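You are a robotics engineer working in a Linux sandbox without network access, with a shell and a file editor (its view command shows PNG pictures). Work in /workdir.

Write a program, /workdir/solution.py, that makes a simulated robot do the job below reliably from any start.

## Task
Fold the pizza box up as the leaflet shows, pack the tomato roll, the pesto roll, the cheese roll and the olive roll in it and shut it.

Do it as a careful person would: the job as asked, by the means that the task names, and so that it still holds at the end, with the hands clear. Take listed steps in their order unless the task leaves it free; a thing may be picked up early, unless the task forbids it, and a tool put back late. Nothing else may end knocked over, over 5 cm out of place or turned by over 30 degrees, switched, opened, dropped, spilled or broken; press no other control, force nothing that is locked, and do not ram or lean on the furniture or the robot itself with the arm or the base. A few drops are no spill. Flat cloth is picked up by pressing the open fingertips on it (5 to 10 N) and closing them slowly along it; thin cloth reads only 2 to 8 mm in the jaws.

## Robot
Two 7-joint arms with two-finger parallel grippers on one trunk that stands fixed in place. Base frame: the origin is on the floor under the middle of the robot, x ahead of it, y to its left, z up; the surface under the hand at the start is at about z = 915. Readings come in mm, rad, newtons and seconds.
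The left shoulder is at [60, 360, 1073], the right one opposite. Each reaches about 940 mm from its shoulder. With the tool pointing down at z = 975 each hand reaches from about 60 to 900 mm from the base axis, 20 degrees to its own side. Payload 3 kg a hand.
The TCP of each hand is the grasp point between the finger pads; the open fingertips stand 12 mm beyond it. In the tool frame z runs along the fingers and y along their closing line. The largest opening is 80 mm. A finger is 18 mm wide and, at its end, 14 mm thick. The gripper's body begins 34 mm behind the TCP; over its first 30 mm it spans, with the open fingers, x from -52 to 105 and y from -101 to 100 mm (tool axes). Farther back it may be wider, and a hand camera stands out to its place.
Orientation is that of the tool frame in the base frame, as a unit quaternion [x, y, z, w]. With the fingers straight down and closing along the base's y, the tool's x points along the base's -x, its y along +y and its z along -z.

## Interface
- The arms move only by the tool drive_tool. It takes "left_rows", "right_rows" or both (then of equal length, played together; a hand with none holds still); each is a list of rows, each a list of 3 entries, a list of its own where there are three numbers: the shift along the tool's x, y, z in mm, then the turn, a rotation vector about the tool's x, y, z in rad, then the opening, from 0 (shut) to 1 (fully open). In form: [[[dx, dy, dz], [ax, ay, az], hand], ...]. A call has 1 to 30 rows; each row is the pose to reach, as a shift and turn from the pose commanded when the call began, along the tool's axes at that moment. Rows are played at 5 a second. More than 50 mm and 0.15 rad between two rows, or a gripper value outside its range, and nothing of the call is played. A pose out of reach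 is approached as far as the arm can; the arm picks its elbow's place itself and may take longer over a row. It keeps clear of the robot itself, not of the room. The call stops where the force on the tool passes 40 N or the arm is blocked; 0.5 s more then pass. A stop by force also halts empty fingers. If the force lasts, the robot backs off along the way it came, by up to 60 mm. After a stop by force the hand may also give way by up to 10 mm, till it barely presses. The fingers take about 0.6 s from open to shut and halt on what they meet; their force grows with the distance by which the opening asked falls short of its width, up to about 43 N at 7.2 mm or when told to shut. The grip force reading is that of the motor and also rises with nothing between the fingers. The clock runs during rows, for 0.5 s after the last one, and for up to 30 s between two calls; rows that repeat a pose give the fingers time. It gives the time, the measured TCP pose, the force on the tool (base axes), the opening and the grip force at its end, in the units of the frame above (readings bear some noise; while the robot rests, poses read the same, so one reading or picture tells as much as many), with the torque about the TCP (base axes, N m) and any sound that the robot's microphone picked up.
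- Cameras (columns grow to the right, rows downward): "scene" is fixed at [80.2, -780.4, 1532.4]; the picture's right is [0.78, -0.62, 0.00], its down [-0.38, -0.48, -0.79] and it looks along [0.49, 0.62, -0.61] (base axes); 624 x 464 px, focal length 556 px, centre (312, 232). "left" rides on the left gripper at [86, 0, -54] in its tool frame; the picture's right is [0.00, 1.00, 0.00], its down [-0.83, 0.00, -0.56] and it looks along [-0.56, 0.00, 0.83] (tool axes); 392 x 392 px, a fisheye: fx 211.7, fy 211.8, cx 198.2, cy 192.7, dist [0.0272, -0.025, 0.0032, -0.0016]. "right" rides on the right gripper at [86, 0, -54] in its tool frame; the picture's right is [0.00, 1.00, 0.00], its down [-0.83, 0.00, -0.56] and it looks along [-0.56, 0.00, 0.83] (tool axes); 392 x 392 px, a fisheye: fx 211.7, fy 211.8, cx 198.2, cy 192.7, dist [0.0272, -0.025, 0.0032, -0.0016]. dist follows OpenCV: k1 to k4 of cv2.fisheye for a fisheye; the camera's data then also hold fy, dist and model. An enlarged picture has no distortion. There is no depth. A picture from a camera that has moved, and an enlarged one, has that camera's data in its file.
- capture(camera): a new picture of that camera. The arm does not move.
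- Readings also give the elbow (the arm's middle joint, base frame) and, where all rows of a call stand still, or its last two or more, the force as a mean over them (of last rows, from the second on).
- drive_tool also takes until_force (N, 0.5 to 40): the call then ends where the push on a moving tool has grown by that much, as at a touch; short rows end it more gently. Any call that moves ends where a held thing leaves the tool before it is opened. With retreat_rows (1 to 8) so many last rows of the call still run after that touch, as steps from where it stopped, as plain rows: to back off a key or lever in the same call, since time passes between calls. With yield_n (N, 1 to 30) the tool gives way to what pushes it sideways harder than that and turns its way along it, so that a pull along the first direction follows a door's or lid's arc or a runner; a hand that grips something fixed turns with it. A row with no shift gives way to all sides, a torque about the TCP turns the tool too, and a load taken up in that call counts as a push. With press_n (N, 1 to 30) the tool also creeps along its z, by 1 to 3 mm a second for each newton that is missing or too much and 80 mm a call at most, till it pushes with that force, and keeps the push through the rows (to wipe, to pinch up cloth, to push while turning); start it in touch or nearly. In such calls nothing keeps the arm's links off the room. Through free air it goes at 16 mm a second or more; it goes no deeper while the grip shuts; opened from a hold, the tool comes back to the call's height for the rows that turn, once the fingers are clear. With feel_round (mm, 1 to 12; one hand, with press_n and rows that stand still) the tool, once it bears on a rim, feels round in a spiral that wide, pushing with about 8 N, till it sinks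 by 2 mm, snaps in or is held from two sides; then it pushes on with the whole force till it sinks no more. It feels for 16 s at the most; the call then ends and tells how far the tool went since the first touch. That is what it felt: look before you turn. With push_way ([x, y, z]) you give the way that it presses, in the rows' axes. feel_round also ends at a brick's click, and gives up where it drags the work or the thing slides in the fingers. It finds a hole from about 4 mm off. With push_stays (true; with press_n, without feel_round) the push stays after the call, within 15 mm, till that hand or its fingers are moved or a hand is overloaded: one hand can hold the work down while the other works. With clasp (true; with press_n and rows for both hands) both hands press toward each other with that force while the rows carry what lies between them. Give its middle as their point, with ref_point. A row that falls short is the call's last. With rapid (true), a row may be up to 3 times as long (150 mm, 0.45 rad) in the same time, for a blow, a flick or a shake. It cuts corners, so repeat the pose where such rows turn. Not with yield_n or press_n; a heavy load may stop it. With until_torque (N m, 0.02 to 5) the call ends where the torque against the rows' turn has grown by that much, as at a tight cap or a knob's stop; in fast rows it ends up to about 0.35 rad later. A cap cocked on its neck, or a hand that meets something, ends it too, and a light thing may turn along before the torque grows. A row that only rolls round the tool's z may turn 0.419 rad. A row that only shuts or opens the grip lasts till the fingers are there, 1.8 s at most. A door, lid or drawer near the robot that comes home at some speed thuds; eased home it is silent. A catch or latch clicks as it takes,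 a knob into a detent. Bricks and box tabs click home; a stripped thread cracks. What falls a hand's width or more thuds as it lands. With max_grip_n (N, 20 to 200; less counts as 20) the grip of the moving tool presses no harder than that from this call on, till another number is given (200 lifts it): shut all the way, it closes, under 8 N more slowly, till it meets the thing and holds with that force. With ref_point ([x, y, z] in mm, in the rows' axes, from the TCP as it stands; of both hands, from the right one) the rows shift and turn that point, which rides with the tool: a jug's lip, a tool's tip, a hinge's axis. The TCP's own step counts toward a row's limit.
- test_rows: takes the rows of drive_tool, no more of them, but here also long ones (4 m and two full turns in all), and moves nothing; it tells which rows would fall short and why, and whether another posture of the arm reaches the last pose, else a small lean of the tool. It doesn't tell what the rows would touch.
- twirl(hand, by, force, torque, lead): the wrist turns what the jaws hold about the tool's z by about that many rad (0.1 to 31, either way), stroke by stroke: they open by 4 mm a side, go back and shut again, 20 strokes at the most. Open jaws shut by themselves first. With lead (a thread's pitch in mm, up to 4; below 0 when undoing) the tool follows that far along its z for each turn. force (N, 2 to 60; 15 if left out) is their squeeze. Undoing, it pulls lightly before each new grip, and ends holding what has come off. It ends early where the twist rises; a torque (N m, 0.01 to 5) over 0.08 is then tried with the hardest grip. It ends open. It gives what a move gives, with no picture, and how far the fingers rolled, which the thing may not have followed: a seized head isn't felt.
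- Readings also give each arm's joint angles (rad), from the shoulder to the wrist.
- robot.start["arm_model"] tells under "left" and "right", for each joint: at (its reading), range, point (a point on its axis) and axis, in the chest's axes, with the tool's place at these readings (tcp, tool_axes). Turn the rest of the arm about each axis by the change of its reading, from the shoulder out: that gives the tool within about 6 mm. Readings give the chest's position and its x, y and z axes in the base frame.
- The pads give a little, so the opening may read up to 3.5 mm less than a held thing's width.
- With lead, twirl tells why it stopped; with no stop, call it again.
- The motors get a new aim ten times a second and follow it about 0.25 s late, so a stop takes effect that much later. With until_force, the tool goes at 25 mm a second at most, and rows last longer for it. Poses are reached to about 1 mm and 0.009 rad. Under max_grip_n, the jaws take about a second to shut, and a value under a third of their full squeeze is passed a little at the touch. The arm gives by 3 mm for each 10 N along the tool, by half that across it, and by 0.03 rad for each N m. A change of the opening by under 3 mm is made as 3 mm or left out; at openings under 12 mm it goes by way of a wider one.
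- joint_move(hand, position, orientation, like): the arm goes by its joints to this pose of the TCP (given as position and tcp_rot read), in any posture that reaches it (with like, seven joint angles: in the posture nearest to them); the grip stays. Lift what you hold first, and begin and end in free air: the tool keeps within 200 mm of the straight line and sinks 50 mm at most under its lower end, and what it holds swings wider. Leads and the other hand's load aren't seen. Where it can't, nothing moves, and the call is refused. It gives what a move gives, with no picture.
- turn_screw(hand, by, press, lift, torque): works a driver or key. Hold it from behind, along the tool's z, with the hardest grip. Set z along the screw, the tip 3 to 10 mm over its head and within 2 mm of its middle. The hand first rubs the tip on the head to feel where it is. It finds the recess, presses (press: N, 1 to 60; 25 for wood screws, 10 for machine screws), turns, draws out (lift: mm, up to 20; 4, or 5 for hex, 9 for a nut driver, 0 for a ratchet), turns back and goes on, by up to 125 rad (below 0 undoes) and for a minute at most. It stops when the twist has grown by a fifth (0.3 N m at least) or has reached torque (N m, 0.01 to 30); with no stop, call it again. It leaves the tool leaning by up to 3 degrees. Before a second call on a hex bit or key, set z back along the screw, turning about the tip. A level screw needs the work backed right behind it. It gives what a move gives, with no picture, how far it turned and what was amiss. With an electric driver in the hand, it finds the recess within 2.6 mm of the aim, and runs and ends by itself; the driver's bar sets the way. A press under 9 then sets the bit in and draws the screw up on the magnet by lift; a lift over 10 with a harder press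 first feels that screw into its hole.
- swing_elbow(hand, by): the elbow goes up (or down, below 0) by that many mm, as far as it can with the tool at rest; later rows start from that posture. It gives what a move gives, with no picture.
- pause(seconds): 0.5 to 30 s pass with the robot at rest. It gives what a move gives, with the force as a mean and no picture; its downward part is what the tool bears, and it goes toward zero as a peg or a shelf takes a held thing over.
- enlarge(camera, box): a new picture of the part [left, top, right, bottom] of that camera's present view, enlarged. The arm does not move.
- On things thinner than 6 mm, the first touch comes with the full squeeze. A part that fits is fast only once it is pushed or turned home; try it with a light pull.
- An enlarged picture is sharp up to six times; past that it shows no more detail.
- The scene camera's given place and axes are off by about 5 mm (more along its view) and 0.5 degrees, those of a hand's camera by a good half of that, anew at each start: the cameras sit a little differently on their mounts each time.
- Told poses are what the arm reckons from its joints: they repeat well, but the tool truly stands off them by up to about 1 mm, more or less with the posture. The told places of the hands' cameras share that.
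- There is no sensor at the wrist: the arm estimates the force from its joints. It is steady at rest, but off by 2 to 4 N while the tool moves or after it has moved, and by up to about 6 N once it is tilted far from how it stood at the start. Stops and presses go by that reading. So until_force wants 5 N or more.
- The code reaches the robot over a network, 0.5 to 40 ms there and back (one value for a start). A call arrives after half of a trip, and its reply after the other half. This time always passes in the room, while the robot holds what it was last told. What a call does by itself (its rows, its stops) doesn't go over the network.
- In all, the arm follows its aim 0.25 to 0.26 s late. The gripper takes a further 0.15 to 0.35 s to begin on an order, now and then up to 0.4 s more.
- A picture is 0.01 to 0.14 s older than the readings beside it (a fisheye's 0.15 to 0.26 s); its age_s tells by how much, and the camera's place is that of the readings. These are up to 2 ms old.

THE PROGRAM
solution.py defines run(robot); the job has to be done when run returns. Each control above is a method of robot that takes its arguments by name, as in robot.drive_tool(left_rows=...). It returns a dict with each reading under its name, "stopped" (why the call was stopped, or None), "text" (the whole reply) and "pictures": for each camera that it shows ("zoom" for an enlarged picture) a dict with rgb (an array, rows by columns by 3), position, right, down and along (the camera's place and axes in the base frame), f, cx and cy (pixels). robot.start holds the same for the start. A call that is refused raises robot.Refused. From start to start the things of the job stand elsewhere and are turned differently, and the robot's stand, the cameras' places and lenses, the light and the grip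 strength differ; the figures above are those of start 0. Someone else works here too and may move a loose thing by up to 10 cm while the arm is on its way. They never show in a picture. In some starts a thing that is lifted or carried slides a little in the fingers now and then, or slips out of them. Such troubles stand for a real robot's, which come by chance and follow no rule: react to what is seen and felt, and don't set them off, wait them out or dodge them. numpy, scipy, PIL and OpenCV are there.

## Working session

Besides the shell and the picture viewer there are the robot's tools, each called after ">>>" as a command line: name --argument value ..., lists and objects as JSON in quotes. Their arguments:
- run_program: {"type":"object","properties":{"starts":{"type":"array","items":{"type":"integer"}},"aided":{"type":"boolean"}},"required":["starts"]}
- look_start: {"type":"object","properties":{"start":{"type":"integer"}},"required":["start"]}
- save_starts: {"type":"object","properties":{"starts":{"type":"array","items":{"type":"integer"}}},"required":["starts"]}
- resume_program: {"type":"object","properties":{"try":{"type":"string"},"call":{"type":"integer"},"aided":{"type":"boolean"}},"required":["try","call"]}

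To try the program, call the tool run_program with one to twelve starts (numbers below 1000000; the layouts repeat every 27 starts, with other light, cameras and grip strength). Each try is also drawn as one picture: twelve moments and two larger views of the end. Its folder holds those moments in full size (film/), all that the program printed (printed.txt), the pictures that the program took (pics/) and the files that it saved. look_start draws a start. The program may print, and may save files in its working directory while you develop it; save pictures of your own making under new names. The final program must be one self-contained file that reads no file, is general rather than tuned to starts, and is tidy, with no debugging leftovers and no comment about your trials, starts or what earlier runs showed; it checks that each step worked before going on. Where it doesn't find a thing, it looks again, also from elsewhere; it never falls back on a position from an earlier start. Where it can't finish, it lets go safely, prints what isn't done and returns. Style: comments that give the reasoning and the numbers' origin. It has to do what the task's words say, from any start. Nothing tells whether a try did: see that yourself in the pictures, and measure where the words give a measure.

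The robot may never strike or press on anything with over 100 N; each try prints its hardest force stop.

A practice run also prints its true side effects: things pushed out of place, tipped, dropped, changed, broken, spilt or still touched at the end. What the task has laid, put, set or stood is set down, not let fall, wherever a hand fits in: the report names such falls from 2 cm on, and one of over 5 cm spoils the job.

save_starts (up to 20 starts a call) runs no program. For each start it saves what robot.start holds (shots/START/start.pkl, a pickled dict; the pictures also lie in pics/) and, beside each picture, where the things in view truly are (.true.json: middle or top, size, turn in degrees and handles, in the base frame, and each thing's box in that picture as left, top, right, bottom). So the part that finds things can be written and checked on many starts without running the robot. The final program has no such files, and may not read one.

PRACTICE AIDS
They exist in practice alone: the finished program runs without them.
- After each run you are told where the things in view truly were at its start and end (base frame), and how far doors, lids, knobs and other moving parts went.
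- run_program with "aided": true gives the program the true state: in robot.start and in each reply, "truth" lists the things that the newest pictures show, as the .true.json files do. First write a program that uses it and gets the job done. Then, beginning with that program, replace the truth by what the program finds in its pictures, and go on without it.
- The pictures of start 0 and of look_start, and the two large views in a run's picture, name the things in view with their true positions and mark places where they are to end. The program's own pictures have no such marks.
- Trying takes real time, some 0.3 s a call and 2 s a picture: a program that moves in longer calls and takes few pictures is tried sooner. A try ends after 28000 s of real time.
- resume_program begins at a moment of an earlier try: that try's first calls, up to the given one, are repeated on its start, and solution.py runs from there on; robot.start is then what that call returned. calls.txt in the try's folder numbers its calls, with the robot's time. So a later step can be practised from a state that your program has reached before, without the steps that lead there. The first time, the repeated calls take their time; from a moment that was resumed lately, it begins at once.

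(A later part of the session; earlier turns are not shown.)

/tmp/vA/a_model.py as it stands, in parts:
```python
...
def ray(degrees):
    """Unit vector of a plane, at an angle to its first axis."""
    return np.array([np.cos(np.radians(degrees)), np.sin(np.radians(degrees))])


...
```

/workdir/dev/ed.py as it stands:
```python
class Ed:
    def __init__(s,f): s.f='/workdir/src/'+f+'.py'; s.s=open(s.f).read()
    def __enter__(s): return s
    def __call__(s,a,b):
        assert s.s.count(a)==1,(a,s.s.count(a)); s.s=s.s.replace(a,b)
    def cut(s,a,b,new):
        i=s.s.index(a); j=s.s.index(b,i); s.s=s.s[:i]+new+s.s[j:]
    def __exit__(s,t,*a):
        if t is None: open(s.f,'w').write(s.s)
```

```bash
cd /workdir && sed -n 330,903p src/f_job.py | head -c 29000
```

```text
            self.box = place
            self.locate(*viewpoint)

    # -- the sides and their ears

    def start_far_side(self):
        """Lift the base to 50 degrees against the pressed far side.  Under its own weight that
        then keeps about 10: enough for a fingertip to take its edge along."""
        if self.holder:
            self.back_off()
        self.take_overhang(Pose([-100, 95, 6], turn(X, -18) @ down(180), 0))
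        grip = self.level = self.at("left")
        self.expect(FAR_SIDE, 15)
        self.move(left=[lifted(grip, a, a) for a in span(5, 50, 5)], step=20, hold=10)
        self.move(left=[lifted(grip, a, max(a, 12)) for a in span(40, 0, 10)], step=30, hold=3)
        self.angles.update({NEAR_SIDE: 12, ("wing", FAR): 10})
        self.stop_pressing()
        self.arms.raise_elbow("left")

    def fold_far_side(self):
        """To 146 degrees, from which it springs back to nearly 80."""
        self.hold_overhang()
        self.slide(214, 365, OVER_FAR_SIDE, right=[far_ear_push(FRONT, 0, 84, 16)],
                   depths=(40, SIDE - 10))
        start, passing = far_side_push(15).shifted(-14), Pose([-60, 60, 160], down(100), 0)
        self.expect(FAR_SIDE, 78)
        self.move(right=[passing, start.shifted(z=80)])
        self.move(right=[start], step=20)
        self.move(right=[far_side_push(a) for a in [*span(15, 60, 5), 68, 76, *span(85, 146, 9)]],
                  step=8, hold=20)
        self.move(right=[far_side_push(a) for a in (120, 100, 85, 70)]
                  + [Pose([-125, -15, 90], down(180), 0), passing.opened(OPEN)], step=25)

    def set_near_side(self, *angles, **orders):
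        """The holding hand takes the near side through these angles."""
        grip, now = self.at(self.holder), self.angles[NEAR_SIDE]
        way = [grip.turned(-Y, a - now, NEAR_CREASE) for a in angles]
        self.move(**{self.holder: way}, **orders)
        self.angles[NEAR_SIDE] = angles[-1]

    def fold_near_side(self):
        """To 102 degrees, as far as the arm is sure to reach.  Let go, it springs back to 57."""
        self.hold_overhang()
        self.move(right=[self.overlook(*ASIDE)])
        self.set_near_side(*span(self.angles[NEAR_SIDE], 102, 12), step=25, hold=24)
        self.set_near_side(90, 78, 66)

    def push_ear(self, s, t):
        """To 127 degrees, from which it springs back to about 70."""
        hand, side_angle = OTHER[self.holder], self.angles["side", s]
        push = far_ear_push if s == FAR else near_ear_push
        start, end = push(t, 0, side_angle, off=16), push(t, 55, side_angle)
        self.expect(("ear", s, t), 70)
        self.move(**{hand: [start.shifted(z=90), start]})
        self.move(**{hand: [push(t, a, side_angle) for a in span(0, 127.5, 7.5)]},
                  step=14, swing=0.14, hold=12)
        self.move(**{hand: [push(t, a, side_angle) for a in span(113, 55, 14.5)]
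                     + [end.shifted(z=80)]}, step=30, swing=0.14)

    def fold_far_back_ear(self):
        """The holding hand leans out with the near side, which leaves the other one room."""
        self.hold_near_side("left", -65, 15)
        self.set_near_side(66)
        self.push_ear(FAR, BACK)

    def fold_far_front_ear(self):
        """The left hand can't reach this ear, and on the near side it would be in the right one's
        way.  So it slides the box out till the flat inner wall overhangs, and holds it by that."""
        def overhangs():
            return 34 < self.depth(0, -176) < 56

        grip = partial(self.level_grip, -176, -24, 0)
        if self.holder or not overhangs():
            self.hold_near_side("left", -65, 15)
            self.slide(214, 365, OVER_FAR_SIDE, left=[grip(56), grip()],
                       right=[far_ear_push(FRONT, 0, 84, 16)], depths=(40, 50))
            self.let_go()
        self.come_level(grip(56))
        self.locate(*OVER_FAR_SIDE)
        if not overhangs():
            raise Trouble("the box has been moved")
        self.move(left=[grip(56), grip()], step=15)
        self.grasp("left", grip(), 1)
        self.holder = "left"
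        self.push_ear(FAR, FRONT)
        self.let_go()
        self.move(left=[self.halfway(grip())], right=[self.overlook(*OVER_FAR_SIDE)])

    def fold_near_back_ear(self):
        self.hold_near_side("left", -65, 15)
        self.move(right=[self.overlook(*ASIDE)])
        self.slide(214, 365, ASIDE, left=[near_ear_push(FRONT, a, 80) for a in (0, 70, 127)],
                   right=[side_grip("right", 80, 58, -25, 0), side_grip("right", 80, -45, 9, 0),
                          near_ear_push(BACK, 0, 80, 16)])
        self.push_ear(NEAR, BACK)

    def fold_near_front_ear(self):
        self.hold_near_side("right", 58, -25)
        self.locate(*OVER_FRONT)
        self.push_ear(NEAR, FRONT)

    # -- the front wall

    def start_front_wall(self):
        """Stand the box on its front wall at 57 degrees; that then keeps about 24.  The pads
        bear only 0.35 N m, so for this the side is held near the front, and so deep that the
        palm stops it if it twists in them."""
        self.hold_near_side("right", 58, -25)
        self.move(left=[self.overlook("left", 100, -480, 300, -60)])
        self.hold_near_side("right", -45, 9, deeper=12)
        self.level = self.at("right")
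        way = [self.level.turned(X, a, FRONT_CREASE) for a in span(0, 57, 5)]
        self.expect("front", 24)
        self.move(right=way, hold=10)
        self.move(right=way[::-1], step=30)
        self.hold_near_side("right", 58, -25)

    def raise_front_wall(self):
        """And bend the inner wall inward by 90 degrees."""
        way = [front_raise(a) for a in span(min(self.angles["front"], 60), 74, 6)]
        self.expect("front", 50)
        self.move(left=[way[0].shifted(v=-14, z=80), way[0].shifted(v=-14)])
        self.move(left=way, step=12)
        self.set_near_side(90)
        self.move(left=[front_raise(a) for a in (80, 86, 90)], step=12, hold=3)
        self.move(left=[front_bend(b) for b in span(10, 90, 10)], step=8, hold=1)

    def raise_front_wall_again(self):
        """If it has sprung back, its inner wall is bent already and can't steer it."""
        way = [front_hook(a) for a in span(min(self.angles["front"], 60), 90, 6)]
        self.move(left=[way[0].shifted(v=-12, z=80), way[0].shifted(v=-12)])
        self.move(left=way[:-2], step=8)
        self.set_near_side(90)
        self.move(left=[*way[-2:], *(front_hook(90, lean) for lean in span(10, 40, 10))], step=8)
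        self.move(left=[front_hook(90, 40, 44)], hold=3)
        self.move(left=[front_hook(90, lean, 44) for lean in span(35, 0, 5)])

    def roll_over(self):
        """Raise the front wall, bend the inner wall over the ears and pinch it down."""
        self.hold_near_side("right", 58, -25)
        self.slide(150, 365, OVER_FRONT, left=[front_grip(0, 80), front_grip(0, 4)],
                   right=[side_grip("right", 80, 58, -25, 0)])
        bent = self.angles.get("top", 0) + self.angles.get("inner", 0) > 50
        if bent:
            self.raise_front_wall_again()
        else:
            self.raise_front_wall()
        for name in "front", "top", "inner":    # what they keep if the tabs don't catch
            self.expect(name, 48)
        self.arms.clicks = 0
        way = [front_pinch(b) for b in span(118 if bent else 96, 154, 7.5)]
        way += [front_grip(gap, way[-1].tip[2]).shifted(v=gap / 2 - 5) for gap in (23, 19)]
        for pose in way:
            self.move(left=[pose], hold=1, may_stop=GAVE_WAY)
        self.seat_tabs()
        self.unsure = {}
        self.angles.update({NEAR_SIDE: 89, FAR_SIDE: 89, "top": 90, "inner": 90,
                            ("ear", NEAR, FRONT): 90, ("ear", FAR, FRONT): 90})
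        self.expect("front", 90, otherwise=90)

    def seat_tabs(self):
        """Pinched shut, the inner wall's tabs scrape over the base to their slots, which takes
        20 N.  For a weak grip the fingers go as low as the palm allows, lean on the inner wall
        and let go in between.  Pressed down, each tab enters with a click."""
        grip = front_grip(0, 8.5).shifted(v=-2)
        for _ in range(8):
            self.move(left=[grip], hold=8, may_stop=GAVE_WAY)
            width = self.arms.width("left")
            home = width < 10    # three layers of card are 9 mm
            if home:    # the outer pad slides in a light grip; the inner one takes its wall along
                self.move(left=[grip], hold=10, press_n=25, max_grip_n=20, may_stop=GAVE_WAY)
            self.move(left=[grip.opened(max(12, width + 3.5))], hold=2, max_grip_n=200)
            self.arms.settle("left")
            if home:    # the palm on the wall's top does the rest
                self.move(left=[self.at("left")], hold=10, press_n=20)
                self.move(left=[self.at("left").shifted(z=12)], hold=1)
                self.arms.settle("left")
            if self.arms.clicks >= 2:
                self.move(left=[front_grip(32)] * 3 + [front_grip(32, 80)], hold=2)
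                return self.arms.settle("left")
        raise Trouble("the front wall's tabs haven't clicked home")

    # -- the back wall and the lid

    def pinch_back_ear(self, s):
        """The back wall can't sweep in an ear that stands at 70 degrees: it would lift it by its
        corner.  Pinched against its side, to 152 degrees, the ear keeps a right angle."""
        astride = partial(ear_pinch, s)
        self.hold_front_wall()
        self.slide(118, 480, OVER_BACK, left=[front_grip(0)], depths=(60, 250),
                   right=[ear_pinch(side, 74, v, 46) for side in (NEAR, FAR) for v in (61, 122)])
        self.expect(("ear", s, BACK), 88)
        self.move(right=[astride(74, 122, 46, 80), astride(74, 122, 46)], step=30)
        self.move(right=[astride(74, 65, 46)], step=8)
        self.move(right=[astride(76, 63, 36)] * 3 + [astride(77.5, 61.5, 28)] * 3
                  + [astride(78, 61, 22)], hold=20)
        self.move(right=[astride(74, 65, 46)], hold=2)
        self.move(right=[astride(74, 115, 46), astride(74, 115, 46, 80)], step=20)

    def slide_for_hook(self, name, viewpoint):
        """Over the far wing the hand's body reaches 110 mm farther in than the lid does."""
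        self.hold_front_wall()
        self.slide(118, 480, viewpoint, left=[front_grip(0)], right=hook_reach(name, 45),
                   depths=(60, 170 if name == ("wing", FAR) else 250))

    def raise_back_wall(self):
        """With the box tipped, a pad gets under the flap's end and takes lid and back wall up to
        97 degrees.  They sink back to about 33 under the lid's weight."""
        self.slide_for_hook(("wing", FAR), OVER_BACK)
        start = hook(Y, LID_END + FLAP, (-83, 39), (7, 8))
        self.expect("back", 33)
        self.move(left=self.tipped(8), right=[start.shifted(z=120)], step=30)
        self.move(right=[start], step=25)
        self.move(right=[lid_end_hook(6)], step=8)
        self.move(left=self.tipped(7, 5, 3, 1, 0), right=[lid_end_hook(a) for a in span(9, 21, 3)])
        self.move(right=[lid_end_hook(a) for a in (26, 32, 38, *span(45, 97, 6.5))], hold=12)
        self.move(right=[lid_end_hook(a) for a in span(91, 45, 6.6)]
                  + [lid_end_hook(45).shifted(z=70)])

    def fold_on_lid(self, name):
        """One finger presses the lid flat; the other takes the panel's edge up on its pad's ledge
        and, closing, bends it.  The wings have to keep a right angle to find their way in between
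        the sides; the flap is steered in by a finger, so 56 degrees will do."""
        def stairs(poses):    # the jaws make no step under 3 mm, so they move every other row
            return [pose.opened(poses[i | 1].gap) for i, pose in enumerate(poses)]

        stroke, result = (2.8, 56) if name == "flap" else (6, 90)
        self.slide_for_hook(name, OVER_RAISED_LID)
        way = hook_approach(name, max(25, self.angles["back"] + 7))
        self.expect("back", 0)
        self.expect(name, result)
        self.move(left=self.tipped(10), right=way[:2])
        self.move(right=way[1:], step=25)
        self.move(right=[hook_on(name, (-65, 42), (25, 8))], step=6)
        self.move(left=self.tipped(0), hold=1)
        way = [hook_stroke(name, t) for t in np.linspace(0, stroke, 2 * int(2.5 * stroke) + 1)]
        self.move(right=[hook_on(name, (-67, 28), (25, 6)), hook_on(name, (-67.5, 16), (25, 5)),
                         hook_on(name, (-67.5, 8), (25, 4)), way[0]], step=5)
        press = dict(press_n=20, push_stays=True)
        self.move(right=way[:1], hold=5, **press)
        self.move(right=stairs(way[1:]), **press)
        self.move(right=way[-1:], hold=14, **press)
        self.move(right=stairs(way[-2:-14:-1]), **press)
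        # Opened while they still press, the fingers would jam on the lid.
        off = way[-13].shifted(z=16)
        self.move(right=[off], step=8, hold=1)
        off = off.shifted(*4 * (PANELS[name][1] + Z)).opened(min(OPEN, off.gap + 24))
        self.move(right=[off.turned(X, a, BACK_CREASE)._replace(axes=turn(X, a / 2) @ off.axes)
                         for a in (0, 10, 20)], step=30)

    def raise_lid(self):
        """Pressing the lid flat has undone the back wall's fold; this makes it good."""
        self.slide_for_hook("flap", OVER_LID)
        start, end = behind_lid(21).shifted(v=35, z=-5), behind_lid(45)
        self.expect("back", 34)
        self.move(left=self.tipped(15), right=[start.shifted(z=90), start], step=30)
        self.move(right=[behind_lid(21)], step=10)
        self.move(left=self.tipped(0), hold=1)
        self.move(right=[behind_lid(a) for a in span(27, 98.5, 6.5)], hold=12)
        self.move(right=[behind_lid(a) for a in span(91, 45, 6.6)]
                  + [end.shifted(v=30), end.shifted(v=60, z=100)])

    def set_box_down(self):
        """Where the left hand reaches into it, if it can, and both have room to shut it."""
        self.hold_front_wall()
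        self.slide(145, 480, OVER_RAISED_LID, left=[front_stop(), *map(over_place, PLACES)],
                   right=[behind_lid(21), behind_lid(80), lid_pinch(11)], depths=(60, 160))
        self.let_go()
        self.count_packed()

    # -- the rolls

    def count_packed(self):
        self.rest("left")
        view = self.locate(*OVER_INSIDE)
        rolls = find_rolls(view, self.box, (0, 0), 70)
        self.packed = [roll.spot for roll in rolls if is_packed(roll.spot)]
        self.astray = [roll.spot for roll in rolls if not is_packed(roll.spot)]
        return len(self.packed)

    def loose_rolls(self):
        """The rolls that are still to pack, in the task's order.  They lie where the free counter
        ends; one that was moved or has fallen is looked for all the way to the box."""
        wanted, rolls = [*FILLINGS.values()][len(self.packed):], []
        u, v, _ = self.box.from_room(self.counter.to_room([-120, self.room[FRONT] - 100, 0]))
        for hand, around, heading in (("left", (u, v), 0), ("left", (u, v / 2), -20),
                                      ("left", (u, v - 120), -50), ("right", (0, -40), 0)):
            self.rest(OTHER[hand])
            eye = around + 70 * ray(heading)
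            view = self.look(hand, self.overlook(hand, *eye, 260, heading))
            for roll in find_rolls(view, self.box, around, 200):
                if not is_packed(roll.spot) and all(
                        np.linalg.norm(roll.spot - other.spot) > ROLL for other in rolls):
                    rolls.append(roll)
            if len(rolls) >= len(wanted):
                break
        if not rolls:
            raise Trouble("no loose roll is to be seen")
        _, order = linear_sum_assignment([[np.linalg.norm(roll.hue - hue) for roll in rolls]
                                          for hue in wanted])
        return [rolls[i].spot for i in order]

    def roll_grip(self, spot, others):
        """The fingers close along the counter where they have room to.  Far in on the counter,
        the hand leans forward, clear of whatever stands at the back."""
        heading = max(span(-97.5, 60, 7.5),
                      key=lambda h: min(6, finger_room(spot, h, others)) - abs(h) / 45)
        return heading, np.clip((self.depth(*spot) - 160) / 4, 0, 14)

    def pack_roll(self):
        """Pack the next roll, on the place that leaves the rest within reach too."""
        def effort(hand, spot, place):    # the right arm has to cross the open lid, so it is second
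            poses = [over_roll(spot, *self.roll_grip(spot, [])), over_place(place)]
            return 4 * (hand == "right") + strain(hand, self.box, poses)

        spots = self.astray or self.loose_rolls()
        free = [p for p in PLACES if not any(np.all(p * spot > 0) for spot in self.packed)]
        _, places = linear_sum_assignment([[min(effort(hand, spot, place) for hand in SHOULDERS)
                                            for place in free] for spot in spots])
        spot, place = spots[0], free[places[0]]
        hand = min(SHOULDERS, key=lambda h: effort(h, spot, place))
        self.rest(OTHER[hand])
        source = self.pick_roll(hand, spot, spots[1:] + self.packed)
        try:
            self.carry_roll(hand, source, over_place(place))
        except Trouble:
            if self.arms.holds(hand):
                self.carry_roll(hand, self.at(hand), source)
            raise

    def pick_roll(self, hand, spot, others):
        """Two more looks on the way down, as someone may move it or its neighbours meanwhile."""
        heading, lean = self.roll_grip(spot, others)
        self.move(**{hand: [self.within_room(hand, over_roll(spot, heading, lean).shifted(z=170))]})
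        for height in 90, 30:
            view = self.look(hand, over_roll(spot, heading, lean).shifted(z=height))
            spots = sorted((roll.spot for roll in find_rolls(view, self.box, spot, 90)),
                           key=lambda found: np.linalg.norm(found - spot))
            if not spots or np.linalg.norm(spots[0] - spot) > 15:
                raise Trouble("the roll is no longer where it was")
            spot = spots[0]
            if finger_room(spot, heading, spots[1:]) < 1.5:
                raise Trouble("the fingers have no room beside the roll")
        grip = over_roll(spot, heading, lean)
        self.move(**{hand: [grip.shifted(z=25)]})
        self.move(**{hand: [grip]}, step=5, until_force=8)
        # 2 mm under its width a roll gives 1 N, which holds it.  Jaws that meet resistance short
        # of their order squeeze far harder, which would dent it.  Asked to close by 2.2 mm they
        # close by 3, so from just outside the roll they are past the order when they meet it.
        self.move(**{hand: [grip.opened(2 * ROLL + 1)]})
        for _ in range(2):
            grip = grip.opened(self.arms.width(hand) - 2.2)
            self.move(**{hand: [grip]}, hold=2, may_stop=GAVE_WAY)
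            if self.arms.holds(hand):
                return grip
        raise Trouble("the fingers don't close on the roll")

    def carry_roll(self, hand, source, target):
        """No higher than the other rolls and the walls call for, in case it slips."""
        def carried(part):
            spot = (source.tip + part * (target.tip - source.tip))[:2]
            height = np.interp(np.abs(spot).max(), [135, 165], [68, 42])
            return Pose(np.r_[spot, height], source.axes, held.gap)

        held = target.opened(source.gap)
        way = [carried(part) for part in span(0, 1, 0.1)]
        self.move(**{hand: way[:1]}, step=15)
        if not self.arms.holds(hand):
            raise Trouble("the fingers have come up empty")
        self.move(**{hand: [*way, way[-1]._replace(axes=target.axes), held.shifted(z=22)]}, step=30)
        self.move(**{hand: [held]}, step=5, until_force=8, may_stop=TOUCHED)
        if self.at(hand).tip[2] > held.tip[2] + 12:
            raise Trouble("something lies where the roll is to go")
        free = self.at(hand).opened(2 * ROLL + 7)
        self.move(**{hand: [free]}, hold=3)
        self.move(**{hand: [free.shifted(z=90)]})

    # -- shutting

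    def bend_lid(self):
        """Raise the lid, and bend its own crease by 52 degrees with the fingertips low on it, where
        they can't tip the box.  It then stands upright and leaves a hand room behind it."""
        def low(wall_angle, slope):
            return edges_on(on_lid(wall_angle, slope, 70), -40)

        self.move(right=[behind_lid(a) for a in span(21, 79.5, 6.5)], step=25)
        self.move(right=[edges_on((131, 176), -40), low(80, 100), low(90, 90)], step=15)
        self.move(right=[low(90, slope) for slope in span(83, 38, 7.5)], step=10, hold=12)
        self.move(right=[low(90, slope) for slope in span(45, 90, 15)]
                  + [low(70, 110), low(70, 110).shifted(v=110)], step=20)

    def lower_lid(self):
        """One finger brings the lid down to 17 degrees; the other ends behind the back wall."""
        def pushing(wall_angle, slope, distance):
            return in_file(on_lid(wall_angle, slope, distance), behind=FINGER)

        def sinking(slope):
            rise = np.tan(np.radians(slope))
            return in_file(np.array([30.5, 51 + 61 * rise + max(0, 13 * rise - 7.5)]))

        way = [pushing(a, 155 - a, 64) for a in span(45, 90, 7.5)]
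        self.move(right=[way[0].shifted(v=70), way[0]])
        self.move(right=way, step=15)
        self.move(right=[pushing(90, slope, 70) for slope in span(59, 41, 6)] + [sinking(35)],
                  step=8)
        self.move(right=[sinking(slope) for slope in (29, 23, 19)] + [lid_pinch(17)], step=5)

    def tuck_flap(self):
        """The left fingertips push the flap behind the front wall and follow it down till it has
        entered.  They aim 4 mm deeper than that takes, as both arms give.  A flap that lands on the
        wall instead holds the right hand up by 3 mm."""
        def on_flap(slope, angle, deeper):
            return edges_on(on_lid(90, slope, LID) - MID * frontward(slope + 90) + [deeper, 0]
                            + 15 * frontward(angle - 90) + MID * frontward(angle), 45)

        slopes = span(16, 10.6, 0.9)
        self.move(left=[edges_on((-118, 48), 60), edges_on((-118, 95), 50)], step=25)
        for deeper in 4, 7, 10:
            self.move(left=[edges_on((-98, 100), 45)], right=[lid_pinch(17)], step=15, hold=1)
            self.move(left=[on_flap(17, a, deeper) for a in span(58, -5, 7)], step=3, hold=1)
            free = self.arms.lag("right")[2]
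            self.move(left=[on_flap(slope, -5, deeper) for slope in slopes],
                      right=[lid_pinch(slope) for slope in slopes], hold=1)
            entered = self.arms.lag("right")[2] - free < 2
            self.move(left=[on_flap(10.6, -5, -20).shifted(z=2)], step=5)
            if entered:
                return
        raise Trouble("the flap doesn't get behind the front wall")

    def press_lid(self):
        """Down to the walls' height; then the right hand leaves upward, as it would have to if
        the lid came up behind it."""
        self.move(left=[edges_on(point, 55) for point in ((-105, 115), (-62, 115), (-62, 104))],
                  step=20)
        self.move(left=[edges_on((-62, 63), 55)], step=5, until_force=14, may_stop=TOUCHED, hold=10)
        off = lid_pinch(11).shifted(v=15, z=5)
        self.move(left=[edges_on((-62, 90), 55), edges_on((-150, 200), 55)],
                  right=[off, off.shifted(z=150), self.within_room("right", off.shifted(z=215))])

    def shut(self):
        for name in {"back", "lid"} & self.angles.keys():
            self.expect(name, self.angles[name], otherwise=40)
        self.locate(*OVER_RAISED_LID)
        straight, start = self.angles.get("lid", 0) < 15, behind_lid(21).shifted(v=20)
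        self.move(right=[start.shifted(z=150), start] if straight else [start.shifted(z=150)])
        self.move(left=[Pose([0, -130, 150], turn(X, 30) @ down(45), OPEN),
                        edges_on((-115, 100), 60), edges_on((-110, 46), 60)])
        self.move(left=[front_stop()], step=8)
        self.expect("lid", 92, otherwise=40)
        self.expect("back", 88, otherwise=40)
        if straight:
            self.bend_lid()
        self.lower_lid()
        self.tuck_flap()
        self.press_lid()

    def is_shut(self):
        """A lid whose flap hasn't entered springs open, or stands 13 degrees ajar on the flap."""
        self.locate("right", 130, 40, 320, 0)
        return self.angles["back"] + self.angles.get("lid", 0) >= 171

    def push_box_in(self):
        """For the left hand to reach into it, the box may have had to overhang the edge."""
        if self.depth(SIDE, 0) < 3:
            way = self.depth(SIDE + 15, 0)
            push = Pose([SIDE + MID + HALF, 0, 20], down(), OPEN)
            self.move(right=[push.shifted(12, z=100), push.shifted(12)])
            self.move(right=[push.shifted(way)], step=8)
            self.move(right=[push.shifted(way + 12), push.shifted(way + 12, z=120)])
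            self.box = self.box.moved(way, 0)

    # -- the order of work, and what to do when a step fails

    def steps(self):
        """Title, action and check of each step.  Each least angle lies between what the crease
        had before and what it should keep, with room for a picture's error of some degrees."""
        def crease(name, least, viewpoint):
            return partial(self.stands, name, least, viewpoint)

        def ear(s, t, viewpoint):
            return crease(("ear", s, t), 45, viewpoint)

        def back_ear(s):
            return partial(self.pinch_back_ear, s), crease(("ear", s, BACK), 76, OVER_BACK)

        def on_the_lid(name, least, viewpoint):
            return partial(self.fold_on_lid, name), crease(name, least, viewpoint)

        return [
            ("find the blank", self.survey, None),
            ("draw the blank to the counter's edge", self.bring_to_edge, None),
            ("measure the free counter", self.measure_room, None),
            ("start the far side", self.start_far_side, crease(FAR_SIDE, 3, OVER_FAR_SIDE)),
            ("fold up the far side", self.fold_far_side, crease(FAR_SIDE, 65, OVER_FAR_SIDE)),
            ("fold up the near side", self.fold_near_side, crease(NEAR_SIDE, 45, OVER_NEAR_SIDE)),
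            ("fold in the far back ear", self.fold_far_back_ear, ear(FAR, BACK, OVER_FAR_SIDE)),
            ("fold in the far front ear", self.fold_far_front_ear, ear(FAR, FRONT, OVER_FAR_SIDE)),
            ("fold in the near back ear", self.fold_near_back_ear, ear(NEAR, BACK, OVER_NEAR_SIDE)),
            ("fold in the near front ear", self.fold_near_front_ear, ear(NEAR, FRONT, OVER_FRONT)),
            ("start the front wall", self.start_front_wall, crease("front", 14, OVER_FRONT)),
            ("roll the front wall over", self.roll_over, crease("front", 75, OVER_FRONT)),
            ("square the near back ear", *back_ear(NEAR)),
            ("square the far back ear", *back_ear(FAR)),
            ("raise the back wall", self.raise_back_wall, crease("back", 20, OVER_RAISED_LID)),
            ("fold in the far wing", *on_the_lid(("wing", FAR), 80, OVER_LID)),
            ("fold in the near wing", *on_the_lid(("wing", NEAR), 80, OVER_LID)),
            ("fold in the flap", *on_the_lid("flap", 40, OVER_FLAP)),
            ("raise the lid", self.raise_lid, crease("back", 24, OVER_RAISED_LID)),
            ("set the box down", self.set_box_down, None),
            *[(f"pack the {filling} roll", self.pack_roll, lambda n=n: self.count_packed() > n)
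              for n, filling in enumerate(FILLINGS)],
            ("shut the lid", self.shut, self.is_shut),
            ("push the box onto the counter", self.push_box_in,
             lambda: self.is_shut() and self.depth(SIDE, 0) > 0),
        ]

    def withdraw(self, hand):
        """Open, draw back along the fingers, rise and go aside, as far as each of these can go."""
        pose = self.at(hand).opened(min(OPEN, self.arms.width(hand) + 16))
        back = pose.shifted(*-50 * pose.axes[:, 2] * (pose.tip[2] < HEADROOM - 50))
        for way in [pose] * 4, [back], [back.shifted(z=max(0, HEADROOM - back.tip[2]))]:
            with suppress(*self.troubles):
                self.move(**{hand: way}, step=25)
        if self.counter:
            with suppress(*self.troubles):
                self.rest(hand)

    def back_off(self):
        """Clear the working hand, set the box level and let go of it."""
        last = self.holder or "left"
        self.withdraw(OTHER[last])
        with suppress(*self.troubles):
            if self.holder and self.level:
                self.move(**{last: [self.level]}, step=20)
        with suppress(*self.troubles):
            self.let_go()
        self.withdraw(last)
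        if NEAR_SIDE in self.angles and self.angles.get("front", 0) < 75:    # it springs back
            self.expect(NEAR_SIDE, min(58, self.angles[NEA
```

```bash
cd /workdir && python3 - <<'E'
exec(open('/workdir/dev/ed.py').read())
with Ed('c_things') as e:
    e("""        return np.array([np.roll(image, np.int32(radius * ray(a)), (0, 1)) for a in range(0, 360, 15)])
""","""        shifts = [np.int32(radius * ray(a)) for a in range(0, 360, 15)]
        return np.array([np.roll(image, shift, (0, 1)) for shift in shifts])
""")
E
tail -45 src/f_job.py; cat dev/slip.py; cat dev/mk.py; awk 'length>100 {print FILENAME": "FNR": "length}' src/*.py
cp -r src bak/src_094
python3 dev/mk.py extra=slip
```

```text
        last = self.holder or "left"
        self.withdraw(OTHER[last])
        with suppress(*self.troubles):
            if self.holder and self.level:
                self.move(**{last: [self.level]}, step=20)
        with suppress(*self.troubles):
            self.let_go()
        self.withdraw(last)
        if NEAR_SIDE in self.angles and self.angles.get("front", 0) < 75:    # it springs back
            self.expect(NEAR_SIDE, min(58, self.angles[NEAR_SIDE]))

    def attempt(self, title, action, check):
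        """Do a step till its check passes.  A step without one raises Trouble if it fails.  After
        trouble, the check also finds the box anew, and the step takes the hold that it needs."""
        for _ in range(TRIES):
            try:
                for hand in SHOULDERS:
                    if hand != self.holder and self.arms.is_wound(hand):
                        self.rest(hand)
                action()
                self.level = None
                if not check or check():
                    return
                print(f"{title}: the look shows it undone")
            except self.troubles as trouble:
                print(f"{title}: {trouble}")
                self.back_off()
                if check and check():
                    return
                if not check and self.counter:
                    self.locate(*OVER_INSIDE)
        raise Trouble(f"it has failed {TRIES} times")


def run(robot):
    job = Job(robot)
    steps = job.steps()
    for done, step in enumerate(steps):
        try:
            job.attempt(*step)
        except job.troubles as trouble:
            job.back_off()
            print(f"Gave up, as {trouble}.  Not done:", "; ".join(s[0] for s in steps[done:]))
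            return
    print("The box is folded, packed and shut.")

# ---- injected slips (development only)
_cr = Job.carry_roll; _k = [0]
def _carry(self, hand, source, target):
    k = _k[0]; _k[0] += 1
    rng = np.random.default_rng(int(abs(self.robot.start['right_position'][0]) * 10) + k)
    if k not in (1, 4): return _cr(self, hand, source, target)
    v_slip = rng.uniform(-175, -45)
    def carried(part):
        spot = (source.tip + part * (target.tip - source.tip))[:2]
        return Pose(np.r_[spot, np.interp(np.abs(spot).max(), [135, 165], [68, 42])], source.axes, source.gap)
    f = float(np.clip((v_slip - source.tip[1]) / (target.tip[1] - source.tip[1]), 0, 1))
    way = [carried(p) for p in span(0, f, 0.1)] if f > 0 else [carried(0)]
    self.move(**{hand: way[:1]}, step=15); self.move(**{hand: way}, step=30)
    self.move(**{hand: [way[-1].opened(57)]}, hold=8)
    self.robot.capture(camera='scene'); self.robot.capture(camera=hand)
    print('SLIP at', way[-1].tip.round(), [(n[:3], self.box.from_room(t['centre']).round().tolist(), t.get('tilt')) for n, t in self.robot.T.items() if n.endswith(' roll')])
    raise Trouble('held thing left the tool (injected)')
Job.carry_roll = _carry
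# mk.py [clean] [from=RUNDIR:step] [until=step] [trace=a,b] : build solution.py
import sys,ast
s=''.join(open(f'/workdir/src/{f}.py').read().rstrip('\n')+'\n\n\n' for f in('a_model','b_vision','c_things','d_arms','e_poses','f_job')).rstrip('\n')+'\n'
if 'clean' not in sys.argv:
    s+=open('/workdir/dev/dbg.py').read()
    for a in sys.argv[1:]:
        k,v=a.split('=')
        if k=='from':
            d,st=v.replace('+',' ').split(':'); r=[x for x in map(ast.literal_eval,open(f'/workdir/runs/{d}/states.txt')) if st in x[1]][0]; s+=f'RESUME={r!r}\n'; print('resume',d,'call',r[0])
        if k=='until': s+=f'UNTIL={v.replace(chr(43),chr(32))!r}\n'
        if k=='trace': s+=f'TRACE={tuple(v.split(","))!r}\n'
        if k=='extra': s+=open(f'/workdir/dev/{v}.py').read()
        if k=='scene': s+=f'SCENE={v}\n'
open('/workdir/solution.py','w').write(s); compile(s,'solution.py','exec')
```

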